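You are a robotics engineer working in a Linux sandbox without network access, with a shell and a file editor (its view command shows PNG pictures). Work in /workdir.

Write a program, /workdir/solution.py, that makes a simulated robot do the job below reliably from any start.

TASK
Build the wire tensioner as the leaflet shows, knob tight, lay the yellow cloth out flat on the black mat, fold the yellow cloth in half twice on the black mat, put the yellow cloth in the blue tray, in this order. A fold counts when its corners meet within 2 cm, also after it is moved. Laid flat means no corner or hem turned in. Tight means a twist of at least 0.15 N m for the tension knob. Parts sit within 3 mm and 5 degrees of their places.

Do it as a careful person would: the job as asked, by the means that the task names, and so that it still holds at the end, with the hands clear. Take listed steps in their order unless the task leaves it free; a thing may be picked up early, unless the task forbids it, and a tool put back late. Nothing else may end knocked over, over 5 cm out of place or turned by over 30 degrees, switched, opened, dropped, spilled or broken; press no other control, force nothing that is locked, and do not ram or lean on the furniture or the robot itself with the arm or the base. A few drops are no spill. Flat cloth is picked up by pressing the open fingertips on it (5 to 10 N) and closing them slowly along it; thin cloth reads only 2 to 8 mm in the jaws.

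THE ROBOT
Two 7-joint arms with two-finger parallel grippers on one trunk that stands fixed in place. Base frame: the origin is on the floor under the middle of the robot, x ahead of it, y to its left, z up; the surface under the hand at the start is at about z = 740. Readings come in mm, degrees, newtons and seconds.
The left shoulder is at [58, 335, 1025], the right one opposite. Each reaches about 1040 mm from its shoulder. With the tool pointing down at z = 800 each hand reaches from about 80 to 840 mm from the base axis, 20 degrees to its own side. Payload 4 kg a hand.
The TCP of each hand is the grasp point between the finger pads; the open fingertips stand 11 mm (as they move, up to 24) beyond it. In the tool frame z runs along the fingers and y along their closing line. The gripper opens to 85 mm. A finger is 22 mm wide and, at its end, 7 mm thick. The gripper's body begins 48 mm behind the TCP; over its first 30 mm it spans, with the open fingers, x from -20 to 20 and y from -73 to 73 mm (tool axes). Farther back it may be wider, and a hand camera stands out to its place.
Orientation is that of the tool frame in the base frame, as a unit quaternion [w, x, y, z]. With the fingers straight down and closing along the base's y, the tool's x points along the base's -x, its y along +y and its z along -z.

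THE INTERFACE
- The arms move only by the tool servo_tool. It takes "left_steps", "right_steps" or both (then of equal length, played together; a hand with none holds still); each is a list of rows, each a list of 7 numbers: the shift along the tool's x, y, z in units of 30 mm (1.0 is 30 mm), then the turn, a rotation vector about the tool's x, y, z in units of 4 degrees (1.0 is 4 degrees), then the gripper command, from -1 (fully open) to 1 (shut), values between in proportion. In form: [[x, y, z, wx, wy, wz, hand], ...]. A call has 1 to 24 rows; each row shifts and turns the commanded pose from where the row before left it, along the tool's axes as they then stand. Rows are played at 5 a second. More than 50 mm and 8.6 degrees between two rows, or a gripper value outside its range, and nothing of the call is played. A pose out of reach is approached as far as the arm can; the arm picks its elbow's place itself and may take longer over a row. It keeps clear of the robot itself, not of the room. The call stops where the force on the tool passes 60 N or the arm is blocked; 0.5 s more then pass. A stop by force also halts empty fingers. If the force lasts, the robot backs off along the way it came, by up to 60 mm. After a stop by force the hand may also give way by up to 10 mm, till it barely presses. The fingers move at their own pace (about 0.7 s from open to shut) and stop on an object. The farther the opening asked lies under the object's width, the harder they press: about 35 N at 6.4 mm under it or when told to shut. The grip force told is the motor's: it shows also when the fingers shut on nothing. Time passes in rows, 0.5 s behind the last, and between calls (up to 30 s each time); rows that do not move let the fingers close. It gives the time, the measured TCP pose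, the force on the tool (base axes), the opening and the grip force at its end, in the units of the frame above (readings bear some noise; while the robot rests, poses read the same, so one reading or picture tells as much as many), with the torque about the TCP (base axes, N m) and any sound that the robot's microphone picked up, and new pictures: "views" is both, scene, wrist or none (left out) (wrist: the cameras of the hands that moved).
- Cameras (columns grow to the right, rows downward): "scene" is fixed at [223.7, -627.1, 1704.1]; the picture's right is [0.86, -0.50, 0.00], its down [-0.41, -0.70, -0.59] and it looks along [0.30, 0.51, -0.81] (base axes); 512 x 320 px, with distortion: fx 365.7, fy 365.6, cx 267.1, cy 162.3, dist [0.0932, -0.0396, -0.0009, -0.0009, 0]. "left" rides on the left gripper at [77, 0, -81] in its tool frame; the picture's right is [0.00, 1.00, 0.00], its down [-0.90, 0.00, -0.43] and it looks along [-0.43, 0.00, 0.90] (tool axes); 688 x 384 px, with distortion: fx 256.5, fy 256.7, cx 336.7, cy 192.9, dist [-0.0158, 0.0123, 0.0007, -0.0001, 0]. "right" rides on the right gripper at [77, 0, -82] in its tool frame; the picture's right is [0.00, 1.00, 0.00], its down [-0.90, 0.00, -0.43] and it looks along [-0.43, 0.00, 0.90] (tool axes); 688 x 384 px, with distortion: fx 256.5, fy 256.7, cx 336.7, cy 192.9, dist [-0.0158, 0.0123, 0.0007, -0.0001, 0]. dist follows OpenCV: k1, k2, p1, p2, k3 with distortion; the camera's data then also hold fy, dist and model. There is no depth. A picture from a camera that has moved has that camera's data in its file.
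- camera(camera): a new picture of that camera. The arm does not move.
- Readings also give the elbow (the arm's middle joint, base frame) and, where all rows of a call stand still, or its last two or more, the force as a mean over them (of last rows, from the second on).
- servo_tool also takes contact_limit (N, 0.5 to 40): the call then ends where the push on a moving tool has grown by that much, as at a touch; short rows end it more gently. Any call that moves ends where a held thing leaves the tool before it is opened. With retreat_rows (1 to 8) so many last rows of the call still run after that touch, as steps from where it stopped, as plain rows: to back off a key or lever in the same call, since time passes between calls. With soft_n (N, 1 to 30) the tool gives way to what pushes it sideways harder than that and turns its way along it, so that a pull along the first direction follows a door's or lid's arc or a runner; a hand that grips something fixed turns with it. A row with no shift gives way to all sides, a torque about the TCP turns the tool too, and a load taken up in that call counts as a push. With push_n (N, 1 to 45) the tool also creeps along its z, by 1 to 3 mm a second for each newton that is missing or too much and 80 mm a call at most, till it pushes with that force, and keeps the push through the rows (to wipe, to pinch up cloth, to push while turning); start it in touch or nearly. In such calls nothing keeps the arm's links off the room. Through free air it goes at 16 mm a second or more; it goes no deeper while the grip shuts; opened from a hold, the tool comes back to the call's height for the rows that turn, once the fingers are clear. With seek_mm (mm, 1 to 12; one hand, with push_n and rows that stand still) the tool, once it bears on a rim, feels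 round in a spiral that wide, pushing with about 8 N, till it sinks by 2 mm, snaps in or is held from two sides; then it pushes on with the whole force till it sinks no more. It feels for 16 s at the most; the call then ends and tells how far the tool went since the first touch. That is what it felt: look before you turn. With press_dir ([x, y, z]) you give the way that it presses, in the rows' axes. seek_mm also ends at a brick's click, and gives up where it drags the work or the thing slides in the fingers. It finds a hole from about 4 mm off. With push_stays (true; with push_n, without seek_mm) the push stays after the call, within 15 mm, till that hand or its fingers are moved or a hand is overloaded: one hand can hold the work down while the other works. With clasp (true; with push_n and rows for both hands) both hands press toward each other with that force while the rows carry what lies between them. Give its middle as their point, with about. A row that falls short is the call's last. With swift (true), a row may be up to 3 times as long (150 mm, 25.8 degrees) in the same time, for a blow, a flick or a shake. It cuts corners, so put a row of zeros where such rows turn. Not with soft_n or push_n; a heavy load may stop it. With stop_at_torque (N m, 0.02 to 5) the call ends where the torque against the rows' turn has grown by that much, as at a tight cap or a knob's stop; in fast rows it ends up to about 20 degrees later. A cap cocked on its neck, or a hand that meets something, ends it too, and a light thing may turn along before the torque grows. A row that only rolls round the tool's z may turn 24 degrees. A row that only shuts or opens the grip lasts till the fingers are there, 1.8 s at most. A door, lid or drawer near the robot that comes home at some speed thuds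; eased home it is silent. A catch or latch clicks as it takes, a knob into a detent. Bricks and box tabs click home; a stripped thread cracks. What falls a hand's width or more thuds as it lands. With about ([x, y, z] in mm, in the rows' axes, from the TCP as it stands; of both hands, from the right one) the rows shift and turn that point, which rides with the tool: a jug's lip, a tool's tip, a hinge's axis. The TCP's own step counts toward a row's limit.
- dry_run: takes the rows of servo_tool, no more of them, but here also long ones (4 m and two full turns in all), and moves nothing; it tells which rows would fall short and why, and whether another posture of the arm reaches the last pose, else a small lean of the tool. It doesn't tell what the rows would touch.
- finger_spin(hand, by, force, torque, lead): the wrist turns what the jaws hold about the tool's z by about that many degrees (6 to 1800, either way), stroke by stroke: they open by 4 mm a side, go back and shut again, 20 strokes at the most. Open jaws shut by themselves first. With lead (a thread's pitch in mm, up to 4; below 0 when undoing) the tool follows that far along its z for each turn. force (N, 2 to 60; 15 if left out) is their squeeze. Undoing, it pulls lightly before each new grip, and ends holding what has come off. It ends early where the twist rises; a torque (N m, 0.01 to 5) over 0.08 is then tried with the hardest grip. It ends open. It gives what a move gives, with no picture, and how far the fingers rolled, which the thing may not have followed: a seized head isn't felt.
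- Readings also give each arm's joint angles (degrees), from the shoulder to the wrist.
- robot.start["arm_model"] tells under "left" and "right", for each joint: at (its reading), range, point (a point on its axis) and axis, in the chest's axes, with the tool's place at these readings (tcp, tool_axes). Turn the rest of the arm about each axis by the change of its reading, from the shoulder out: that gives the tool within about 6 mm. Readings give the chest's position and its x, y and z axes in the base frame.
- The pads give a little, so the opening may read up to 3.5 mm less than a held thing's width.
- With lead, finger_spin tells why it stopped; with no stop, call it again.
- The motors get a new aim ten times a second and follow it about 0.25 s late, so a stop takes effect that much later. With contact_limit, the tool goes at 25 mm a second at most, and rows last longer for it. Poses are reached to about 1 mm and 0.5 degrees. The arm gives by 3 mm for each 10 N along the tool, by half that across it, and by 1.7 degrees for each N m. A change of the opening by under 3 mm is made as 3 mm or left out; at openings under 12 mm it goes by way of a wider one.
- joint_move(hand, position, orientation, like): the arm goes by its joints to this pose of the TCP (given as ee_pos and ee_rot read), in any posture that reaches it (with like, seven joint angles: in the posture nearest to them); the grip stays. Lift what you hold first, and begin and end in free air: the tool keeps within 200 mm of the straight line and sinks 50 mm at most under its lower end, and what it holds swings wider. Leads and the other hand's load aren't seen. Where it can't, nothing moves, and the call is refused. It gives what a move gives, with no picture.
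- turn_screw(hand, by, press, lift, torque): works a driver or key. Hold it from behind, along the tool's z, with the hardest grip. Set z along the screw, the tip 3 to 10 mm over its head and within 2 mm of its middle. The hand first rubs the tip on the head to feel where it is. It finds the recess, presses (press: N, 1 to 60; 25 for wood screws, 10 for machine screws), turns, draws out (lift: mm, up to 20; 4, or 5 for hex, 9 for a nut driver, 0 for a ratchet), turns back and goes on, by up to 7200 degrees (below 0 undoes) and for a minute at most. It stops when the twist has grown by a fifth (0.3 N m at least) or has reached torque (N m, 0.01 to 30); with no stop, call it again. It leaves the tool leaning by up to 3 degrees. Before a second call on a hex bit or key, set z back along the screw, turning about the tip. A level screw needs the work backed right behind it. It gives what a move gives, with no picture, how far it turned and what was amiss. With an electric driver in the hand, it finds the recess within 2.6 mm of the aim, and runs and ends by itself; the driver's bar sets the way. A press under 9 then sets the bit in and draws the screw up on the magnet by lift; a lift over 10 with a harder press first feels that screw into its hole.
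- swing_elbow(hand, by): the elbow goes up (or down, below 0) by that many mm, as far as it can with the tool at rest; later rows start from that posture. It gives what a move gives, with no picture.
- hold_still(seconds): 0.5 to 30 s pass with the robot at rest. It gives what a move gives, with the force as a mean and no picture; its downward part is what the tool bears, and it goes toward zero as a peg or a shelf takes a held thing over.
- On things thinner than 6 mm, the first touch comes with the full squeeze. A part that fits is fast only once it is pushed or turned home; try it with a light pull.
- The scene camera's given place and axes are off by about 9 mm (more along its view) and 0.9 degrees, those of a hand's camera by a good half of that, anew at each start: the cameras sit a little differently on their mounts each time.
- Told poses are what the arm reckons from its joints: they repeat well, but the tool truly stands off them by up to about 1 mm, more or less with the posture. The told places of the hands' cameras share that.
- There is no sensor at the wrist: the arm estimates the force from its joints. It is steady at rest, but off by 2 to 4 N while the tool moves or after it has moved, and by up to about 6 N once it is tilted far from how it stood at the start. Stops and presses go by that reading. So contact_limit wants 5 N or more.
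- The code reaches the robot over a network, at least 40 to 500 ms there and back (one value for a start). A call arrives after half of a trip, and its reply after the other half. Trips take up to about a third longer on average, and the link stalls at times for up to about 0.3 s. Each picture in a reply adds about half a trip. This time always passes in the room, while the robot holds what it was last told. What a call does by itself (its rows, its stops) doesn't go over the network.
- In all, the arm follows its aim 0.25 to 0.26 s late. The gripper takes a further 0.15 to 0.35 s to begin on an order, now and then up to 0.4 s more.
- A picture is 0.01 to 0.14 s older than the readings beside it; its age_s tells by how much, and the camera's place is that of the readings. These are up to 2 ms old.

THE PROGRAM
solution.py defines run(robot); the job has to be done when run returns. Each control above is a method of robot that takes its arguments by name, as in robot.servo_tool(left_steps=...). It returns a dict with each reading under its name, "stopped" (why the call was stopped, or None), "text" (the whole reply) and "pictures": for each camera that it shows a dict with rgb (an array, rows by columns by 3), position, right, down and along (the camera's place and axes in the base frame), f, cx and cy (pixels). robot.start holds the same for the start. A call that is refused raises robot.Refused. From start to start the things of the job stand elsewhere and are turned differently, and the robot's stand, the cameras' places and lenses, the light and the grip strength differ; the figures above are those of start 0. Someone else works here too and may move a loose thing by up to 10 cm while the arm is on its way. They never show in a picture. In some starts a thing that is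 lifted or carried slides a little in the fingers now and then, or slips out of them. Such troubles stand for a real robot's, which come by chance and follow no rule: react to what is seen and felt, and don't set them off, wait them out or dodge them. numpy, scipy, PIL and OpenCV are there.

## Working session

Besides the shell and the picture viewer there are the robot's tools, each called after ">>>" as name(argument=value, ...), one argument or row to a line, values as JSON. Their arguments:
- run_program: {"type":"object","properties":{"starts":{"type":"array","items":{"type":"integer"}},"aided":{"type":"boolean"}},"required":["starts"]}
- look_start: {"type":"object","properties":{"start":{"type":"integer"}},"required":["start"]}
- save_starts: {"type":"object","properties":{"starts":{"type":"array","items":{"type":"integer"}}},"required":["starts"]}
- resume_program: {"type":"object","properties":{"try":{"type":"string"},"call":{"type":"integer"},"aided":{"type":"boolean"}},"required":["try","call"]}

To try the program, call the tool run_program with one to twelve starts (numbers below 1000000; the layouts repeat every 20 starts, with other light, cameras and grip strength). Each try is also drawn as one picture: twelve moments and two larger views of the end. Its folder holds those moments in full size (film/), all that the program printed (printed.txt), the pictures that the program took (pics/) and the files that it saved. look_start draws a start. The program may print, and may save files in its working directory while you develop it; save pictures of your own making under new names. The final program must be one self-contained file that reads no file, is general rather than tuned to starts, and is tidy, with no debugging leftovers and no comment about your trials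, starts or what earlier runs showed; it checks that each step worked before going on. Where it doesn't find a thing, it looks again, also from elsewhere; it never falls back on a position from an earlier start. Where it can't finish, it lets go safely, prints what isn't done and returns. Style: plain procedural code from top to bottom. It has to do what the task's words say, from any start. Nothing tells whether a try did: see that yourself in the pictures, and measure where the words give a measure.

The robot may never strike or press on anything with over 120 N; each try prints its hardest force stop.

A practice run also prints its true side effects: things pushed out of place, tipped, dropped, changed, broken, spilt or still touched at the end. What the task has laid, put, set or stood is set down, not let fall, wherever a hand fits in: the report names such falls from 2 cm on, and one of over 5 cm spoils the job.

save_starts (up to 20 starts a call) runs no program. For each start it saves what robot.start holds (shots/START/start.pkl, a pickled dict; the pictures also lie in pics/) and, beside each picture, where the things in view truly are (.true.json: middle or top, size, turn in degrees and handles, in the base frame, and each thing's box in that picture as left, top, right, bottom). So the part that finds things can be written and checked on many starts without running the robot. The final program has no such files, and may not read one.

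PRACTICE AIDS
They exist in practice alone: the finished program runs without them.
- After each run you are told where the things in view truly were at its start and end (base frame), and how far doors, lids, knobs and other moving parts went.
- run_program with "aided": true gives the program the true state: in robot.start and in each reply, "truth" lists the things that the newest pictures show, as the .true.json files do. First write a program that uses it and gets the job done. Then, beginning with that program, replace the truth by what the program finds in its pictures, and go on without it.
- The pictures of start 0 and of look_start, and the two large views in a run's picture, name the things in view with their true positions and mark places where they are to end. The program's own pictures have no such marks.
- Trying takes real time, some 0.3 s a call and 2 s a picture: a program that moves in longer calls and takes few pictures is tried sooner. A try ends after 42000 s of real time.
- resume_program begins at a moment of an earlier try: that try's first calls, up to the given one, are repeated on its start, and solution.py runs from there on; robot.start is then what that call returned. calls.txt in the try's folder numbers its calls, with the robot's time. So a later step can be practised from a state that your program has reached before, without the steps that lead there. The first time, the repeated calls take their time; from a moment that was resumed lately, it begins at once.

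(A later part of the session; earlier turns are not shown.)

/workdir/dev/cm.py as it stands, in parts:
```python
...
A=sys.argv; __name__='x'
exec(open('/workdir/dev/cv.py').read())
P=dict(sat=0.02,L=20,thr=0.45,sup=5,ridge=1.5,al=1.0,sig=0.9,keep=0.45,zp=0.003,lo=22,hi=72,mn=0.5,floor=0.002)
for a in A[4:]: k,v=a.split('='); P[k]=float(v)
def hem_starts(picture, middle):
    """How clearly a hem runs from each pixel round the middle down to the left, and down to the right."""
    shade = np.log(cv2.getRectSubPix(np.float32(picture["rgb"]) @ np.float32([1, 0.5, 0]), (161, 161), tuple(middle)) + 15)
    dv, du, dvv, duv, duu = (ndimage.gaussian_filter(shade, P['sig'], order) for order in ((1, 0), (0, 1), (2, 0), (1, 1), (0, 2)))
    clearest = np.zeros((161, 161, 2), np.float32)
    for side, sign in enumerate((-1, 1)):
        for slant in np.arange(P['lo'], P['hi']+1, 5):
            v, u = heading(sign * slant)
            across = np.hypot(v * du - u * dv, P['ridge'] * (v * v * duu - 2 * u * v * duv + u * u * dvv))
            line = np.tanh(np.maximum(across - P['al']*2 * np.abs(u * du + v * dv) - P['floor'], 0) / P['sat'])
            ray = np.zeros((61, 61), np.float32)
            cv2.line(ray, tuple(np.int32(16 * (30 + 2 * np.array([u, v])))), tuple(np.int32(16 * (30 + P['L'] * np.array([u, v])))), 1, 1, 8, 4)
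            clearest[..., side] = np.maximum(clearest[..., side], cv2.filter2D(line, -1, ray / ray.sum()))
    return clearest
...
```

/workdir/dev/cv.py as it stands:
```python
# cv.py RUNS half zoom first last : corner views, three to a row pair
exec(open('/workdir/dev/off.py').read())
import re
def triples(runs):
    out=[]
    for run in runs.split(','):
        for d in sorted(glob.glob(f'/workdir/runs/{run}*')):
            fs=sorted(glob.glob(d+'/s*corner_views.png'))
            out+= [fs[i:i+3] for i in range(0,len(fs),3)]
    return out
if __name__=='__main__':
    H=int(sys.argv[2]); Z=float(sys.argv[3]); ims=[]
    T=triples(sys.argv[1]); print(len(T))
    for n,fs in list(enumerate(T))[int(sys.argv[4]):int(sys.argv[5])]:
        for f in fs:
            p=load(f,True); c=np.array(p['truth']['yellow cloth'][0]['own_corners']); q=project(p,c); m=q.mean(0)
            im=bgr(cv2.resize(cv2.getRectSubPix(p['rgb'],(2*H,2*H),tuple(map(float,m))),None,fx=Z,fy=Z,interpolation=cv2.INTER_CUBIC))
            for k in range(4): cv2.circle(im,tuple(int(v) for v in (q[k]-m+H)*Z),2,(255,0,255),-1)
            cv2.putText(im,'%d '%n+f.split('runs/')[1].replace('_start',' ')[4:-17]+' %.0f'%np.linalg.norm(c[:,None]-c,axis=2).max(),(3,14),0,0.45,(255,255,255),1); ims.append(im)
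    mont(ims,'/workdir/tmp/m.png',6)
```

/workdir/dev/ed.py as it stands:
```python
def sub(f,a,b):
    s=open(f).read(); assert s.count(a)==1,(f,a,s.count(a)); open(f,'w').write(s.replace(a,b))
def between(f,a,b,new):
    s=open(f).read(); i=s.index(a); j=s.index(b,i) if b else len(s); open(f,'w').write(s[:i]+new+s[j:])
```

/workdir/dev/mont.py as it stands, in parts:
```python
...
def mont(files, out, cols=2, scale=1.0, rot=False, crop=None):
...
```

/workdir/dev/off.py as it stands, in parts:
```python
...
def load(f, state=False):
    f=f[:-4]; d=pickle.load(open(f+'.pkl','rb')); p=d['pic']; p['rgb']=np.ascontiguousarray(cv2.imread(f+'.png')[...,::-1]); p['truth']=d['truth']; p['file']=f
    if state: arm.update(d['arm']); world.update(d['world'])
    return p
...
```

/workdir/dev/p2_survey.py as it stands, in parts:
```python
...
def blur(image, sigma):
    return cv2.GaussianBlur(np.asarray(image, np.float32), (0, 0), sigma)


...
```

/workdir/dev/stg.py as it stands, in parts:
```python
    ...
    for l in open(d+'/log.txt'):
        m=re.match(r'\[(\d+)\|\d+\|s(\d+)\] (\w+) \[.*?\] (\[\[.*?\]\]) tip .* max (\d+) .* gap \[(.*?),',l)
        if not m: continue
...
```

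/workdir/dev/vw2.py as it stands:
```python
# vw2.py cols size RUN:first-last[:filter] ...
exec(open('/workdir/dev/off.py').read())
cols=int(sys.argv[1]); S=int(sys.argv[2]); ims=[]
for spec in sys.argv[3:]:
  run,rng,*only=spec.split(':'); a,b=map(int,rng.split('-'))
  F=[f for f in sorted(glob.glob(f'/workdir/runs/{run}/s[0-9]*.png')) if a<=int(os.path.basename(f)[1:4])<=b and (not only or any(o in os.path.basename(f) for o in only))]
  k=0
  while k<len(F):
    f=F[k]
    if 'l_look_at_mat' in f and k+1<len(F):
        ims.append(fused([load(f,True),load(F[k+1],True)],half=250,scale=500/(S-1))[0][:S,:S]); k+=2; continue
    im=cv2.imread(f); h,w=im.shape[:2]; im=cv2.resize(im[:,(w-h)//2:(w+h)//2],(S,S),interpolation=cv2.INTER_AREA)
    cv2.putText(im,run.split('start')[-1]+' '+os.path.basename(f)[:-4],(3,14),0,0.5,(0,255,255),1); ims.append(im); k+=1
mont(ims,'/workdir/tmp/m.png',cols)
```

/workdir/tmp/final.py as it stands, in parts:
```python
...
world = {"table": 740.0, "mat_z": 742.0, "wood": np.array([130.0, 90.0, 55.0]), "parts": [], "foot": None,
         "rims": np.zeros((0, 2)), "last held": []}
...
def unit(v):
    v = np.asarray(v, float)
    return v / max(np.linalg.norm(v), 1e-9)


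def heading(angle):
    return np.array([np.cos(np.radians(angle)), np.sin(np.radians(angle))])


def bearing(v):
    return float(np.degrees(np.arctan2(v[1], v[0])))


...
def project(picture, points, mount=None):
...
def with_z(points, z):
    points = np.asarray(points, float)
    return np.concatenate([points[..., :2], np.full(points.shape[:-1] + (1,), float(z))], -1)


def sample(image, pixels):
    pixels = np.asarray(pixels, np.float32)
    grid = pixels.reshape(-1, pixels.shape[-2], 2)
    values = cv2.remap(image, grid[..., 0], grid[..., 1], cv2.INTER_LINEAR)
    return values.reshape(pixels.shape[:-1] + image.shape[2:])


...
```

View /workdir/tmp/m.png

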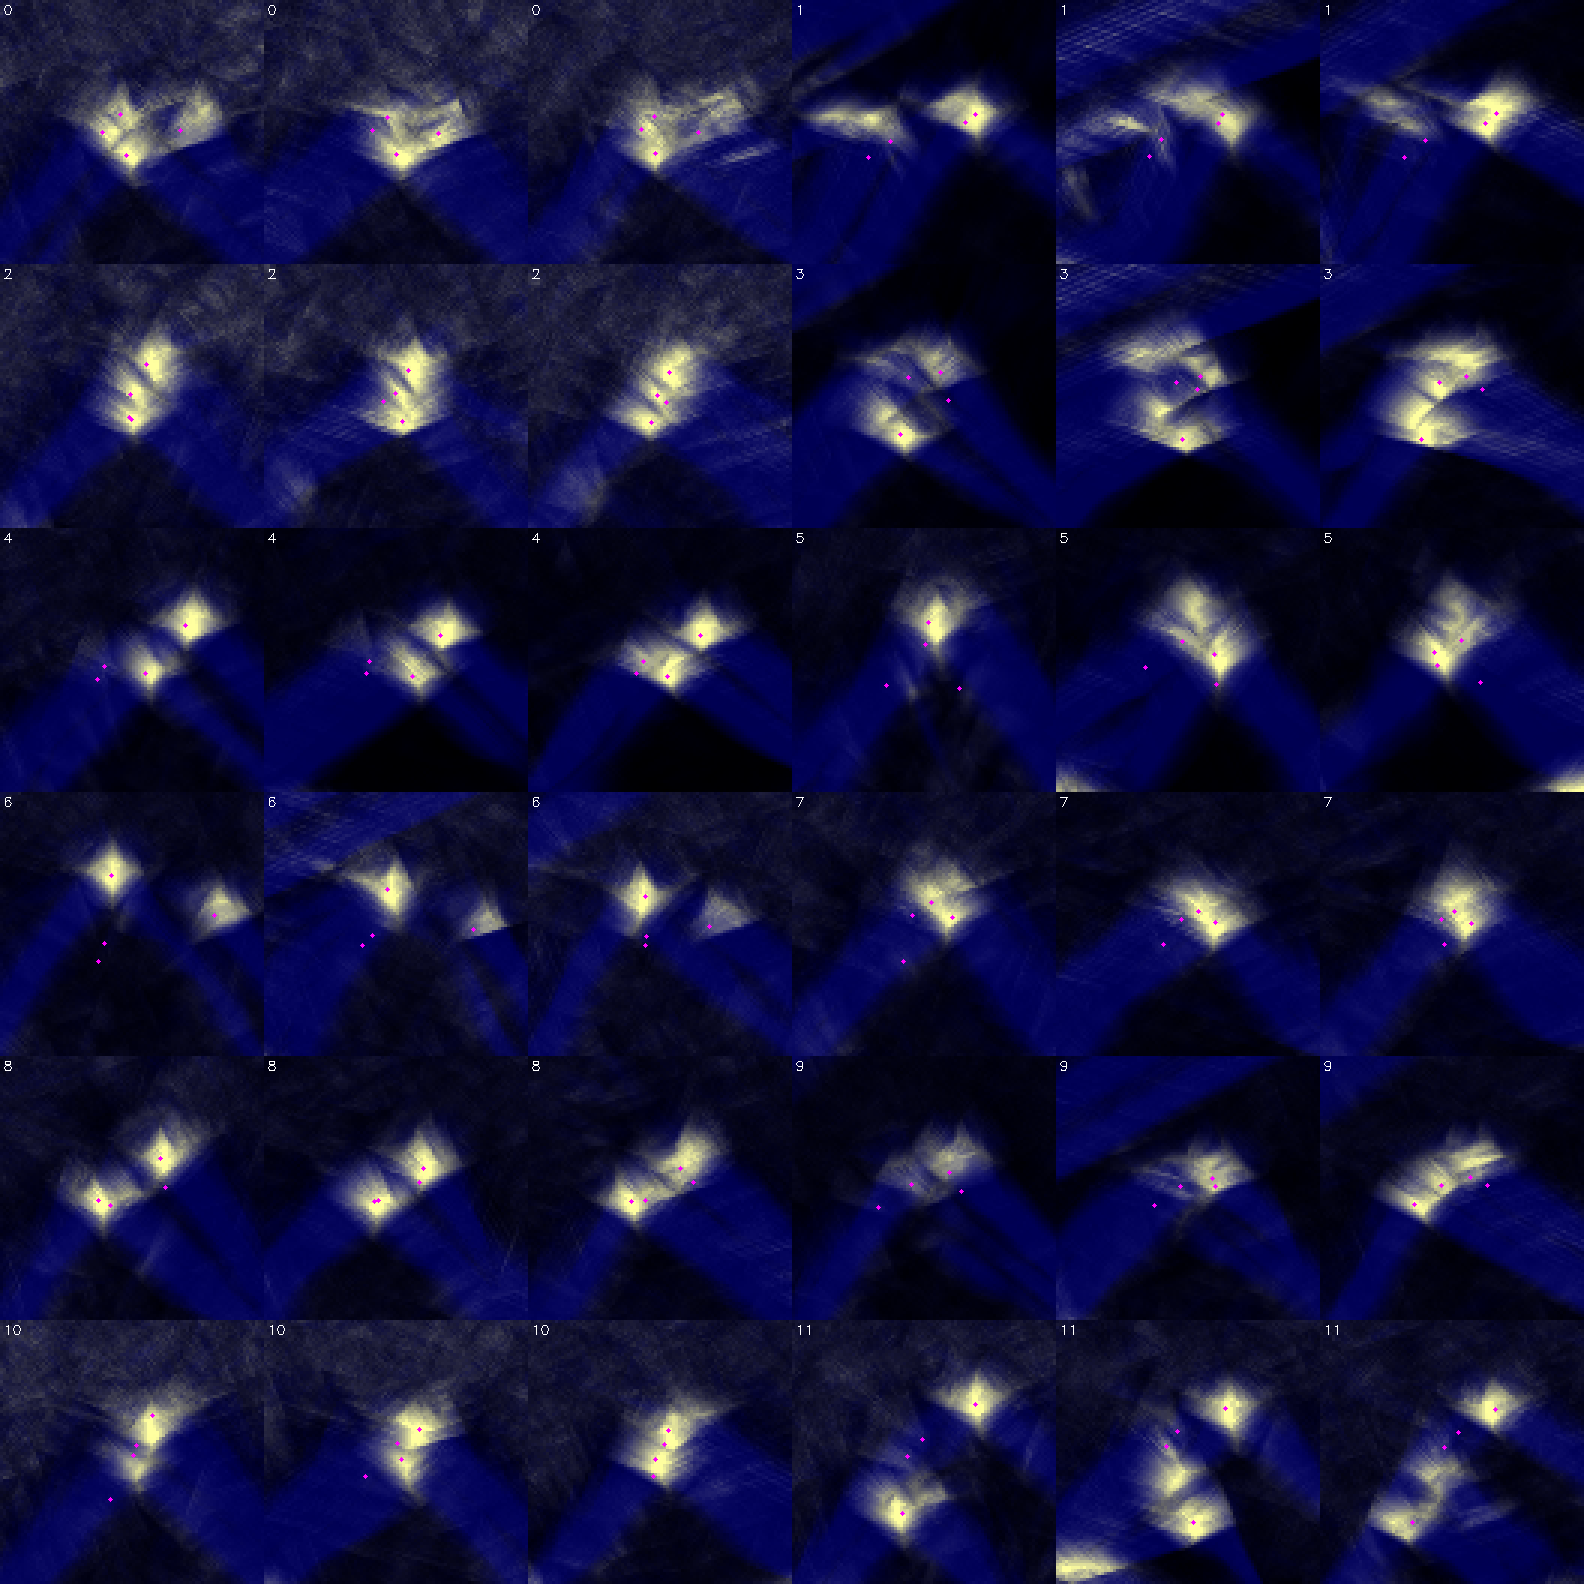

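```bash
cd /workdir/dev; python3 - <<'E'
s=open('cm.py').read()
s=s[:s.index('ims=[]')].replace("floor=0.002)","floor=0.002,yl=0.3,lam=0.02,down=0.25,fan=28,cut=0.62,show=0)")
s+='''
def seen_corners(pictures, corner, outward):
    points = np.mgrid[-45:45, -45:45, 0:45].reshape(3, -1).T + with_z(corner - 10 * outward, world["mat_z"])
    yellow, clear, rows = True, 0, 0
    for picture in pictures:
        middle = project(picture, with_z(corner - 10 * outward, world["mat_z"] + 10)).round()
        pixels = project(picture, points.reshape(90, -1, 3))
        red, _, blue = sample(blur(np.float32(picture["rgb"]), 0.6), pixels).reshape(-1, 3).T
        yellow = yellow & (red - blue > P['yl'] * (red + blue) + 6)
        clear = clear + sample(hem_starts(picture, middle).min(-1), pixels - middle + 80).ravel() / 3
        rows = rows + (pixels - middle)[..., 1].ravel() / 3
    near = ndimage.binary_dilation(yellow.reshape(90,90,45), iterations=2).ravel()
    hull = points[yellow]
    tips = [hull[np.argmax(hull @ [*heading(bearing(outward) + turn), -P['down']])] for turn in (-P['fan'], 0, P['fan'])]
    k = np.argmax(np.where(near & (clear > P['cut']), clear + P['lam'] * rows, -9))
    return np.array(tips + [points[k]]), clear[k]
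def spread_of(c): return np.linalg.norm(c[:,None]-c,axis=2).max()
ims=[]; R=[]
T=triples(A[1])
for n,fs in list(enumerate(T))[int(A[2]):int(A[3])]:
    ps=[load(f,True) for f in fs]; c=np.array(ps[0]['truth']['yellow cloth'][0]['own_corners'])
    outward=-unit(ps[0]['down'][:2]); corner=ps[0]['position'][:2]-12*outward
    s,q=seen_corners(ps,corner,outward)
    F=np.array([[*heading(bearing(outward)+45),0],[*heading(bearing(outward)-45),0],[0,0,1]])
    d=s[:,None]-c; k=np.linalg.norm(d,axis=2).argmin(1); e=d[np.arange(4),k]@F.T
    low=with_z(world['lower corner'],743)-np.array([3.5,4.5,0])@F
    mat=ps[0]['hand']=='right'
    print('%2d %s true %4.1f seen %4.1f'%(n,'mat ' if mat else 'tray',spread_of(c),spread_of(s)),'hid %4.1f'%spread_of(np.vstack([s,low])) if mat else ' '*8,'q %.2f'%q,k,' '.join('%d,%d,%d'%tuple(x.round()) for x in e))
    for p in ps:
        q=project(p,c); m=q.mean(0); H=44; Z=2.6
        im=bgr(cv2.resize(cv2.getRectSubPix(p['rgb'],(2*H,2*H),tuple(map(float,m))),None,fx=Z,fy=Z,interpolation=cv2.INTER_CUBIC))
        for k in range(4): cv2.circle(im,tuple(int(v) for v in (q[k]-m+H)*Z),2,(255,0,255),-1)
        for k,x in enumerate(project(p,s)): cv2.circle(im,tuple(int(v) for v in (x-m+H)*Z),4,(0,255,0) if k<3 else (255,255,255),1)
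        cv2.putText(im,'%d'%n,(3,14),0,0.45,(255,255,255),1); ims.append(im)
mont(ims,'/workdir/tmp/m.png',6)
'''
open('cm.py','w').write(s)
E
time python3 cm.py 104 0 31
```

```text
 0 mat  true 13.6 seen 11.9 hid 15.7 q 0.98 [2 0 0 3] -1,1,2 -2,0,0 -2,0,0 -1,0,2
 1 tray true 19.7 seen 18.1          q 0.95 [3 3 1 3] -2,2,1 -1,1,0 0,2,2 -1,1,3
 2 mat  true 11.1 seen 54.8 hid 54.8 q 0.65 [0 0 0 2] -1,1,2 0,0,2 0,0,2 -4,-44,11
 3 tray true 15.0 seen 12.7          q 0.99 [0 0 3 2] 0,0,3 1,-1,4 0,0,1 -1,0,-1
 4 mat  true 18.2 seen 13.0 hid 22.2 q 0.95 [2 2 2 3] -3,1,0 -1,1,0 0,-1,-2 -1,-1,0
 5 mat  true 19.1 seen  4.2 hid 16.5 q 0.99 [0 0 0 0] -2,1,-2 -2,1,-2 -1,-1,-2 -3,0,2
 6 tray true 23.3 seen 21.8          q 0.99 [1 0 0 0] -2,0,0 -1,-1,2 -1,-2,2 -1,-1,4
 7 mat  true 12.5 seen  4.2 hid 10.6 q 0.99 [3 3 3 2] -1,1,1 0,0,2 0,0,2 0,-1,2
 8 mat  true 13.3 seen 14.1 hid 14.1 q 1.00 [0 0 0 2] -1,0,2 -1,-1,-1 -1,-1,-1 -1,-1,1
 9 tray true 15.7 seen  7.3          q 0.77 [0 0 3 0] -1,0,1 -1,0,1 -1,0,1 1,-1,5
10 mat  true 16.9 seen  7.8 hid 12.5 q 0.95 [3 3 3 2] -2,-1,0 -2,-1,0 -1,-2,1 -2,-1,1
11 mat  true 29.2 seen 30.6 hid 30.6 q 0.95 [2 2 2 3] -1,1,2 -1,1,2 0,0,1 0,0,3
12 mat  true 15.6 seen 18.1 hid 18.1 q 0.95 [2 2 1 3] -1,1,1 0,0,2 -1,-1,-2 0,-2,1
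13 tray true 22.4 seen 16.8          q 0.90 [2 2 2 3] -2,0,1 -1,0,4 -1,0,4 -1,0,1
14 mat  true 30.1 seen 29.4 hid 29.4 q 0.96 [0 0 2 1] -3,0,-2 -1,-1,-2 -1,1,0 0,0,-3
15 mat  true 13.6 seen 11.2 hid 11.4 q 0.99 [0 0 0 2] -1,0,-1 -1,0,-1 -1,-1,-2 -2,0,-1
16 tray true 10.8 seen  9.7          q 0.99 [3 3 0 2] -2,1,1 0,0,0 -1,1,2 0,0,1
17 mat  true 52.1 seen 52.6 hid 52.6 q 0.71 [2 2 2 3] -1,0,0 -1,0,0 -1,-2,-2 0,2,4
18 mat  true 15.6 seen 16.5 hid 16.5 q 0.90 [3 3 2 1] -2,0,2 -2,0,2 1,-1,1 -1,-1,2
19 tray true 20.6 seen 21.2          q 0.71 [3 3 2 1] -2,-1,1 -1,-1,1 2,0,1 -2,-2,1
20 mat  true 57.8 seen 37.8 hid 37.8 q 0.68 [2 2 3 3] 0,0,2 0,0,2 3,0,2 -14,-30,15
21 mat  true 22.6 seen 25.2 hid 25.2 q 1.00 [3 3 3 1] -1,0,-3 -1,0,-3 0,-2,-2 -1,-2,0
22 mat  true 17.0 seen 17.7 hid 17.7 q 0.93 [2 3 3 1] -1,0,1 0,-1,0 0,-1,0 -1,-1,0
23 tray true 14.5 seen 14.1          q 0.85 [2 3 3 1] 0,0,1 0,-2,1 0,-3,0 0,0,0
24 mat  true 20.9 seen 19.9 hid 25.4 q 1.00 [2 0 0 0] 0,1,-1 -1,0,1 0,0,1 0,0,2
25 tray true 16.4 seen 15.0          q 0.89 [1 0 0 0] -2,0,1 -1,-1,1 -1,-2,0 -1,-1,1
26 mat  true 18.1 seen 18.7 hid 18.7 q 1.00 [0 0 0 2] 1,0,0 1,0,0 1,0,0 0,0,1
27 tray true 19.0 seen 18.8          q 0.93 [0 0 0 2] -1,0,1 -1,0,1 -1,-2,-2 -1,1,2
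28 mat  true 10.4 seen  6.3 hid 10.6 q 0.93 [3 3 0 2] -1,2,3 0,1,0 -1,0,0 -1,1,3
29 mat  true 14.1 seen 15.3 hid 16.4 q 0.98 [1 1 1 3] -2,1,0 0,0,0 0,0,0 -1,0,3
30 tray true 16.4 seen 13.1          q 0.78 [2 2 0 3] -2,-1,2 -2,-1,2 0,-2,-1 -1,0,3
real	0m7.050s
user	0m6.961s
sys	0m0.489s
```

```bash
cd /workdir/dev; python3 - <<'E'
from ed import *
sub('cm.py',"yellow, clear, rows = True, 0, 0","yellow, clear, rows, filled = True, 0, 0, []")
sub('cm.py','''        red, _, blue = sample(blur(np.float32(picture["rgb"]), 0.6), pixels).reshape(-1, 3).T
        yellow = yellow & (red - blue > P['yl'] * (red + blue) + 6)
''','''        red, _, blue = np.moveaxis(blur(np.float32(picture["rgb"]), 0.6), -1, 0)
        cloth = np.float32(red - blue > P['yl'] * (red + blue) + 6)
        yellow = yellow & (sample(cloth, pixels).ravel() > 0.5)
        filled.append(sample(blur(cloth, P['fs']), pixels).ravel())
''')
sub('cm.py','''    hull = points[yellow]
    tips = [hull[np.argmax(hull @ [*heading(bearing(outward) + turn), -P['down']])] for turn in (-P['fan'], 0, P['fan'])]
''','''    hull = points[yellow & (filled[0] < P['fill'])]
    tips = [hull[np.argmax(hull @ [*heading(bearing(outward) + turn), -P['down']])] for turn in (-P['fan'], 0, P['fan'])]
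''')
sub('cm.py',"fan=28,cut=0.62","fan=60,cut=0.66,fs=3,fill=0.42,ad=0")
sub('cm.py',"    clearest = np.zeros((161","    grain = np.median(np.hypot(du, dv)[85:125, 60:100]); sat = P['ad']*grain or P['sat']; G.append(grain)\n    clearest = np.zeros((161")
sub('cm.py',"0) / P['sat'])","0) / sat)")
sub('cm.py',"ims=[]; R=[]","ims=[]; G=[]")
sub('cm.py',"for x in e))","for x in e), (1000*np.array(G[-3:])).round())")
E
python3 cm.py 104 0 31 sat=0.012
```

```text
 0 mat  true 13.6 seen 12.8 hid 16.5 q 1.00 [2 0 0 3] -1,1,4 -2,1,2 0,-1,3 -1,0,2 [7. 7. 9.]
 1 tray true 19.7 seen 15.2          q 0.99 [3 3 1 3] -1,2,3 -1,2,3 -1,5,4 -1,1,3 [5. 4. 4.]
 2 mat  true 11.1 seen 69.0 hid 69.0 q 0.75 [2 2 2 2] -50,8,20 -33,6,11 -33,6,11 -3,-42,13 [10. 10. 13.]Traceback (most recent call last):
  File "/workdir/dev/cm.py", line 45, in <module>
    s,q=seen_corners(ps,corner,outward)
        ~~~~~~~~~~~~^^^^^^^^^^^^^^^^^^^
  File "/workdir/dev/cm.py", line 36, in seen_corners
    tips = [hull[np.argmax(hull @ [*heading(bearing(outward) + turn), -P['down']])] for turn in (-P['fan'], 0, P['fan'])]
                 ~~~~~~~~~^^^^^^^^^^^^^^^^^^^^^^^^^^^^^^^^^^^^^^^^^^^^^^^^^^^^^^^^
    return _wrapfunc(a, 'argmax', axis=axis, out=out, **kwds)
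    return bound(*args, **kwds)
ValueError: attempt to get argmax of an empty sequence
```

```bash
cd /workdir/dev; python3 - <<'E'
from ed import *
sub('cm.py',"hull = points[yellow & (filled[0] < P['fill'])]","hull = points[yellow]")
sub('cm.py',"-P['down']])]","-P['down']] - P['fill']*filled[0][yellow])]")
sub('cm.py',"fan=60,cut=0.66,fs=3,fill=0.42","fan=38,cut=0.66,fs=4,fill=20")
sub('cm.py',"    print('%2d %s true","    if not P['show']: print('%3d'%round(spread_of(s)),end=''); continue\n    print('%2d %s true")
sub('cm.py',"mont(ims,'/workdir/tmp/m.png',6)","print('',A[4:]); ims and mont(ims,'/workdir/tmp/m.png',6)")
E
echo "  0  1  2  3  4  5  6  7  8  9 10 11 12 13 14 15 16 17 18 19 20 21 22 23 24 25 26 27 28 29 30"
echo " 14 20 11 15 18 19 23 13 13 16 17 29 16 22 30 14 11 52 16 21 58 23 17 15 21 16 18 19 10 14 16 true"
for o in "fan=28 fill=0" "fan=35 fill=0" "fan=40 fill=0" "fan=38 fill=20" "fan=42 fill=20" "fan=45 fill=30" "fan=38 fill=20 down=0.12" "sat=0.012 cut=0.75" "ad=3 cut=0.7" "ad=2 cut=0.75" "ad=2 cut=0.75 floor=0.0005" "ad=3 cut=0.7 floor=0 sig=1.2" "ad=3 cut=0.7 floor=0 L=26"; do python3 cm.py 104 0 31 $o; done
```

```text
  0  1  2  3  4  5  6  7  8  9 10 11 12 13 14 15 16 17 18 19 20 21 22 23 24 25 26 27 28 29 30
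 14 20 11 15 18 19 23 13 13 16 17 29 16 22 30 14 11 52 16 21 58 23 17 15 21 16 18 19 10 14 16 true
 13 18 54 13 19  8 22  5 14  8  8 31 18 16 30 11 11 53 17 21 38 25 18 14 19 14 18 19  6 16 11 ['fan=28', 'fill=0']
 13 26 54 14 20 11 22  8 16 10  8 31 20 26 30 11 11 53 17 21 49 25 18 14 21 15 18 19  7 16 15 ['fan=35', 'fill=0']
 16 39 54 14 21 11 27 11 16 10 47 36 55 39 45 15 35 53 17 20 72 25 19 15 21 15 18 19 31 48 18 ['fan=40', 'fill=0']
 13 18 54 13 19  3 20  5 16 12  7 31 19 18 26  8  8 51 16 20 38 25 17 13 23 12 18 19  6 15 13 ['fan=38', 'fill=20']
 13 18 54 13 19  3 20  5 16 12 47 31 19 18 26  8 11 51 16 20 71 25 17 13 23 12 18 19  6 48 13 ['fan=42', 'fill=20']
 13 18 54 13 19  3 20  5 16 12 52 44 19 18 25  8  8 51 16 20 71 25 17 13 23 12 18 19 50 47 13 ['fan=45', 'fill=30']
 13 15 54 13 18  3 21 12 16 11  7 26 21 18 43 23 18 51 15 20 50 22 17 13 23 12 19 19 18 20 13 ['fan=38', 'fill=20', 'down=0.12']
 13 18 54 13 19  3 20  5 16 12  8 30 19 18 26  8  8 51 16 20 38 26 17 14 23 13 18 20  6 15 13 ['sat=0.012', 'cut=0.75']
 13 18 11 12 19  3 20  5 16 12  7 30 19 18 26  8  8 54 16 13 36 25 17 13 23 12 18 19  6 14 13 ['ad=3', 'cut=0.7']
 13 18 11 12 19  3 20  5 16 12  7 31 19 18 26  8  8 54 16 20 36 25 17 14 23 12 18 19  6 14 13 ['ad=2', 'cut=0.75']
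 13 18 11 12 19  3 20  5 16 12  7 31 19 18 26  8  8 54 16 20 36 25 17 14 23 12 18 19  6 15 13 ['ad=2', 'cut=0.75', 'floor=0.0005']
 13 18 11 13 19  3 20  5 16 12  7 31 19 18 26  9  8 53 16 13 36 24 17 14 23 12 18 20  6 15 13 ['ad=3', 'cut=0.7', 'floor=0', 'sig=1.2']
 13 18 11 13 19  2 20  5 16 12  7 30 19 18 26  8  8 50 16 20 36 24 17 14 23 13 18 19  6 14 13 ['ad=3', 'cut=0.7', 'floor=0', 'L=26']
```

```bash
cd /workdir/dev; python3 - <<'E'
from ed import *
sub('cm.py',"fan=38,cut=0.66,fs=4,fill=20,ad=0","fan=33,cut=0.7,fs=4,fill=0,ad=2.5")
sub('cm.py',"floor=0.002","floor=0"); sub('cm.py',"L=20","L=24")
sub('cm.py',"    if not P['show']:","""    if P['show']==2:
        for p in ps:
            q=project(p,c); m=q.mean(0).round(); e=sample(hem_starts(p,m),(q-m+80)[None])[0]; print(' '.join('%d%d'%tuple((x*9.9).astype(int)) for x in e),end=' | ')
        print(n,k[3],(1000*np.array(G[-3:])).round()); continue
    if not P['show']:""")
E
python3 cm.py 104 0 31 show=2;  echo " 14 20 11 15 18 19 23 13 13 16 17 29 16 22 30 14 11 52 16 21 58 23 17 15 21 16 18 19 10 14 16 true"; for o in "" "cut=0.6" "cut=0.55" "ad=1.5 cut=0.7" "ad=1.5 cut=0.65 ridge=3" "ad=2 cut=0.65 ridge=3 al=1.5"; do python3 cm.py 104 0 31 $o; done
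```

```text
98 99 69 99 | 98 96 89 99 | 97 98 79 99 | 0 3 [10. 10. 11.]
94 91 99 99 | 94 91 99 98 | 92 91 99 99 | 1 3 [8. 7. 6.]
99 99 99 99 | 99 96 99 99 | 99 79 99 99 | 2 2 [13. 13. 15.]
79 26 99 95 | 98 96 99 95 | 89 29 99 99 | 3 2 [9. 4. 7.]
93 92 99 99 | 94 92 99 99 | 98 96 99 99 | 4 3 [9. 3. 3.]
99 14 95 90 | 99 85 97 91 | 99 29 89 99 | 5 0 [11.  4.  3.]
99 69 32 11 | 99 59 91 91 | 99 49 27 15 | 6 0 [7. 9. 9.]
93 93 99 89 | 95 92 99 99 | 96 93 99 99 | 7 2 [9. 8. 8.]
99 37 99 89 | 99 98 99 99 | 89 59 99 89 | 8 2 [11.  9.  8.]
69 38 92 96 | 89 89 92 95 | 79 29 99 89 | 9 0 [7. 8. 8.]
95 91 96 99 | 97 91 99 99 | 99 97 99 99 | 10 2 [13. 11. 10.]
92 93 99 99 | 93 95 99 99 | 70 82 89 59 | 11 3 [19. 25. 36.]
62 97 99 79 | 94 94 99 99 | 67 95 99 89 | 12 3 [18.  7. 11.]
67 97 99 96 | 86 94 99 97 | 77 97 99 99 | 13 3 [12. 23. 13.]
89 99 95 94 | 69 29 97 92 | 79 83 92 91 | 14 1 [22. 22. 24.]
99 72 99 98 | 99 96 99 97 | 99 69 99 97 | 15 2 [11.  5.  5.]
95 94 99 89 | 97 96 99 99 | 97 89 99 99 | 16 2 [9. 9. 9.]
92 91 99 79 | 92 92 99 39 | 91 90 89 89 | 17 3 [16. 12. 26.]
55 57 99 99 | 86 96 99 99 | 79 99 99 99 | 18 1 [21. 23. 18.]
99 93 77 99 | 98 94 97 99 | 99 99 89 99 | 19 1 [10. 14. 13.]
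95 19 99 99 | 91 73 99 99 | 39 19 99 99 | 20 3 [17. 18. 14.]
89 99 94 99 | 79 97 93 99 | 39 89 97 99 | 21 1 [25. 30. 31.]
95 75 99 99 | 96 97 99 99 | 98 99 99 99 | 22 1 [17. 15. 11.]
93 97 69 89 | 93 98 99 99 | 97 99 69 89 | 23 1 [ 7.  7. 11.]
99 29 19 19 | 99 99 89 99 | 99 59 39 49 | 24 0 [10. 10. 11.]
99 59 13 24 | 96 49 14 14 | 99 39 19 19 | 25 0 [7. 8. 9.]
99 40 99 99 | 99 94 99 99 | 99 58 99 89 | 26 2 [14.  5.  9.]
99 61 97 85 | 99 92 97 95 | 99 89 99 99 | 27 2 [14. 12. 11.]
98 91 97 89 | 98 92 98 99 | 99 98 99 99 | 28 2 [10.  7.  4.]
99 99 97 99 | 98 97 95 98 | 99 99 95 99 | 29 3 [15. 39. 14.]
95 93 89 97 | 95 95 99 98 | 96 98 99 99 | 30 3 [3. 5. 4.]
 ['show=2']
 14 20 11 15 18 19 23 13 13 16 17 29 16 22 30 14 11 52 16 21 58 23 17 15 21 16 18 19 10 14 16 true
 13 26 11 15 20  8 22  8 16 10  8 31 20 25 30 11 11 52 17 21 27 24 18 14 21 15 18 19  7 16 11 []
 13 26 54 15 20 48 22  8 54 14  8 31 20 25 30 54 11 54 17 21 39 24 18 14 21 15 18 19 54 16 52 ['cut=0.6']
 55 26 55 15 53 47 22 51 54 14 53 31 20 25 30 47 11 54 17 21 69 24 18 14 51 15 18 19 54 48 61 ['cut=0.55']
 56 26 55 15 37 48 22  8 54 15  9 31 20 25 30 48 11 53 17 21 39 25 18 14 21 15 19 19 50 16 52 ['ad=1.5', 'cut=0.7']
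 62 65 57 64 63 51 58 62 54 52 56 52 50 53 30 54 42 54 56 55 67 26 62 51 52 55 55 53 54 48 56 ['ad=1.5', 'cut=0.65', 'ridge=3']
 56 26 55 15 39 48 22 50 54 14 54 31 20 25 29 47 11 54 16 21 67 25 18 15 51 59 19 20 54 48 61 ['ad=2', 'cut=0.65', 'ridge=3', 'al=1.5']
```

```bash
cd /workdir/dev; python3 - <<'E'
from ed import *
sub('cm.py',"    grain = np.median(np.hypot(du, dv)[85:125, 60:100]); sat = P['ad']*grain or P['sat']; G.append(grain)","""    grain = np.median(np.abs(duu + dvv)[90:130, 60:100]); sat = P['ad']*grain or P['sat']; G.append(grain*10)
    if P['med']: du, dv = (d - ndimage.median_filter(d, int(P['med'])) for d in (du, dv))""")
sub('cm.py',"- P['floor'], 0)","- P['floor']*grain, 0)")
sub('cm.py',"ad=2.5","ad=4,med=0,grow=0")
sub('cm.py',"floor=0","floor=1")
sub('cm.py',"(clear > P['cut'])","(clear > P['cut'] + P['grow']*np.linalg.norm(points-tips[1],axis=1))")
sub('cm.py',"fan=33","fan=30")
E
python3 cm.py 104 0 31 show=2 | awk '{print $(NF-4),$(NF-2),$(NF-1),$NF}' | tr '\n' ' '; echo; echo " 14 20 11 15 18 19 23 13 13 16 17 29 16 22 30 14 11 52 16 21 58 23 17 15 21 16 18 19 10 14 16 true"; for o in "" "cut=0.6" "cut=0.5" "med=15" "med=15 cut=0.6" "med=15 cut=0.5" "med=15 cut=0.4" "med=15 ad=2 cut=0.6" "med=15 ad=2 cut=0.7" "med=15 ad=2 floor=2 cut=0.5" "med=15 ad=2 floor=2 cut=0.6"; do python3 cm.py 104 0 31 $o; done
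```

```text
0 [75. 85. 88.] 1 [40. 54. 40.] 2 82. 89. 104.] 3 [36. 27. 45.] 4 [48. 21. 22.] 5 [42. 27. 18.] 6 [46. 66. 71.] 7 [49. 40. 49.] 8 [56. 56. 57.] 9 [37. 50. 47.] 10 [78. 74. 70.] 3 92. 90. 131.] 12 [79. 45. 62.] 3 74. 106. 69.] 14 [113. 69. 82.] 15 [68. 41. 39.] 16 [45. 54. 58.] 17 [109. 94. 174.] 18 [133. 118. 113.] 19 [45. 66. 64.] 3 86. 118. 73.] 21 [101. 89. 80.] 22 [81. 80. 62.] 23 [39. 46. 60.] 24 [65. 63. 61.] 25 [44. 59. 59.] 26 [66. 39. 69.] 27 [76. 86. 79.] 28 [40. 31. 19.] 29 [59. 97. 36.] 30 [21. 46. 28.] 
 14 20 11 15 18 19 23 13 13 16 17 29 16 22 30 14 11 52 16 21 58 23 17 15 21 16 18 19 10 14 16 true
 13 19 11 13 20  8 22  5 14  8  8 30 19 25 30 11 11 51 16 21 29 24 18 14 21 15 18 19  7 16 11 []
 13 19 11 13 20  8 22  5 14  8  8 30 19 25 30 11 11 52 16 21 39 24 18 14 21 15 18 19 50 16 11 ['cut=0.6']
 13 60 54 13 53 47 22  5 54  8 52 30 19 25 30 54 11 54 16 21 69 24 18 14 55 15 18 19 50 48 52 ['cut=0.5']
 13 19 11 13 20  7 22  5 14  8  8 30 18 25 30 12 11 53 16 21  6 24 18 14 20 15 18 19  7 16 11 ['med=15']
 13 19 11 13 20  7 22  5 14 12  8 30 18 25 30 12 11 52 16 22 39 24 18 14 20 15 18 19  7 16 11 ['med=15', 'cut=0.6']
 13 19 11 13 20 57 22  5 14 12  8 30 18 25 30 12 11 52 16 22 68 24 18 14 20 15 18 19  7 49 11 ['med=15', 'cut=0.5']
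 52 63 55 60 53 46 22 54 14 56 53 30 18 44 30 12 11 54 16 22 68 24 18 14 68 60 18 19 60 49 61 ['med=15', 'cut=0.4']
 13 19 11 13 20 48 22  5 14 12  9 31 19 25 30 12 11 52 16 22 68 25 18 14 20 15 18 19  7 48 11 ['med=15', 'ad=2', 'cut=0.6']
 13 19 11 13 20  7 22  5 14 12  9 31 19 25 30 12 11 52 16 22 39 25 18 14 20 15 18 19  7 16 11 ['med=15', 'ad=2', 'cut=0.7']
 13 19 11 13 20 49 22  5 14 12 53 30 19 25 30 12 11 52 16 22 68 24 18 14 68 15 18 20  7 49 11 ['med=15', 'ad=2', 'floor=2', 'cut=0.5']
 13 19 11 13 20  7 22  5 14 12  9 30 19 25 30 12 11 52 16 22 39 24 18 14 20 15 18 20  7 16 11 ['med=15', 'ad=2', 'floor=2', 'cut=0.6']awk: cmd. line:1: (FILENAME=- FNR=32) fatal: attempt to access field -3
```

```bash
cd /workdir/runs; for d in 101* 104*; do grep -A2 -E "\] TRAY " $d/log.txt | grep -E "TRAY|inside|folded" | sed -E 's/tip .* max/max/; s/open.*//; s/^\[[0-9]+\|[0-9]+\|/[/' | tr '\n' ' ' | sed -E "s/\[(s[0-9]+)\] TRAY \[[^]]*\]/\n${d: -2} \1/g; s/\[s[0-9]+\]//g; s/  +/ /g"; done | cut -c1-200
```

```text
76 s111 [[6, 5, 0], [27, 7, 16], [31, -4, 16]] max 36 inside 13 folded? [ 8.5 -39.8 17. -3.7] 0.998 2.8 False 
76 s172 [[7, 6, 2], [8, 11, 3], [6, 11, 4]] max 14 inside 14 folded? [ 0.4 -15.8 11.2 -22.1] 0.955 2.3 True 
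77 s152 [[4, 0, 1], [14, 13, 0], [8, 7, 6]] max 19 inside 11 folded? [ 7. -17.1 28.5 -24.8] 1.004 4.6 True 
78 s127 [[13, 2, 17], [14, -11, 15], [18, -13, 16]] max 27 inside 11 folded? [ -7. -16.5 18.6 -9.2] 0.992 4.0 True 
78 s191 [[-1, -6, 3], [6, 18, 0], [-4, -1, 4]] max 25 inside 20 folded? [-22.9 -16.4 8.2 -28.3] 0.884 2.9 True 
79 s117 [[0, 4, 2], [10, 20, 0], [14, 13, 0]] max 22 inside 11 folded? [ 6.4 -20.7 10.6 -26.6] 0.959 3.0 True 
81 s126 [[10, -8, 0], [21, 12, 0], [17, -17, 14]] max 32 inside 4 folded? [ 23.5 -21. 3. -33.1] 0.967 7.9 True 
81 s189 [[6, 5, 1], [9, 4, 2], [13, 7, 3]] max 15 inside 21 folded? [ 3.1 -19.4 17.4 -22.8] 0.99 2.9 True 
83 s123 [[5, 6, 4], [-1, 0, 6], [-2, -4, 8]] max 13 inside 5 folded? [ 15.7 -13.5 6.9 -18.7] 0.999 6.2 True 
84 s118 [[-8, -13, 1], [2, 12, 7], [-8, -1, 9]] max 28 inside -10 folded? [ -2.6 -19.5 12. -28.9] 0.901 9.9 False 
84 s177 [[12, 0, 1], [13, -6, 3], [11, -10, 7]] max 16 inside 5 folded? [ 15.3 -13.6 17.3 -24.8] 1.025 1.3 True 
86 s157 [[-1, -2, 1], [5, 5, 2], [-3, -12, 5]] max 18 inside 19 folded? [ -6.3 -16. 13. -26. ] 0.946 6.5 True 
86 s214 [[4, 0, 2], [6, 25, 0], [-1, 8, 9]] max 26 inside 12 folded? [ 21.7 -19.3 5.1 -39.8] 0.958 4.0 True 
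87 s112 [[-1, -4, 3], [1, 15, -4], [0, 13, -2]] max 20 inside 23 folded? [-28.4 -19.8 5.5 -17.5] 0.908 -0.0 False 
87 s167 [[5, 0, 2], [7, -5, 3], [0, -9, 12]] max 15 inside 4 folded? [ 1.3 -5.9 5.4 -18.3] 0.994 3.0 True 
89 s120 [[-5, 3, 2], [33, 135, 0], [32, 123, 1]] max 139 inside -37 folded? [ 61.9 -10.5 -30.4 -24.1] 1.089 5.6 False 
89 s176 [[-3, -2, -1], [11, 5, -1], [-1, 20, 5]] max 23 inside 5 folded? [ 0.6 -12.7 4.1 -7.7] 0.999 3.8 True 
90 s120 [[77, -57, 0], [83, -48, 0], [80, -51, 2]] max 96 inside -1 folded? [-13.9 -4. 15.1 -17.5] 0.991 3.7 True 
90 s228 [[4, -1, 2], [4, -8, 2], [2, -15, 4]] max 16 inside 17 folded? [-14.9 -7.5 5.5 -22.6] 0.936 3.7 True 
91 s115 [[53, -17, 0], [60, -14, 2], [55, -19, 3]] max 61 inside -7 folded? [ -5.7 -25.9 19.2 -17.3] 0.983 2.1 False 
92 s198 [[-2, -4, 1], [3, 18, -3], [-6, 12, 10]] max 22 inside 5 folded? [-20.1 -20. 3.2 -17.1] 0.907 3.4 False 
93 s166 [[6, -2, 2], [6, 4, 2], [2, 3, 10]] max 11 inside 3 folded? [ -0.2 -6.4 8.6 -16.4] 0.984 3.0 True 
94 s191 [[4, 1, 0], [-2, 1, 15], [-9, -2, 16]] max 21 inside 5 folded? [-19.4 -15.1 13.5 -15. ] 0.945 1.8 True 
97 s179 [[-4, 0, 0], [-8, 11, 10], [3, 29, -2]] max 30 inside 9 folded? [ 2.4 -10.7 8.9 -36.5] 0.963 9.6 False 
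97 s273 [[3, -1, 2], [-1, -8, 2], [-7, -11, 6]] max 14 inside 7 folded? [ -5.7 -12. 12.8 -18.1] 0.947 5.7 True 
98 s113 [[0, -1, 2], [7, 2, 3], [13, -9, 3]] max 16 inside 5 folded? [ 2.5 -12.3 4.5 -1.7] 0.987 4.5 True 
98 s167 [[5, 6, 5], [-11, 1, 6], [-12, -2, 9]] max 19 inside 4 folded? [ 9.9 -11.4 2.5 -2.5] 0.983 6.2 True 
99 s120 [[8, 4, 1], [8, 11, 0], [6, 10, 2]] max 14 inside -2 folded? [-12.4 -6.2 -7.9 -16.5] 0.92 2.0 True 
99 s179 [[-3, -5, 4], [2, 7, -6], [-3, 0, 4]] max 16 inside 27 folded? [-31.8 -22. 7.1 -19.4] 0.873 1.6 True 
```

```bash
cd /workdir/dev; python3 vw2.py 3 520 104_start90:116-120 104_start91:111-115 104_start99:116-117; ls ../runs/104_start91/ | grep -E "s11[0-5].*png"
```

```text
s110_l_shut.png
s111_l_lay_in_tray.png
s112_l_laid.png
s113_l_opened.png
s114_l_off.png
s115_l_find_tray.png
```

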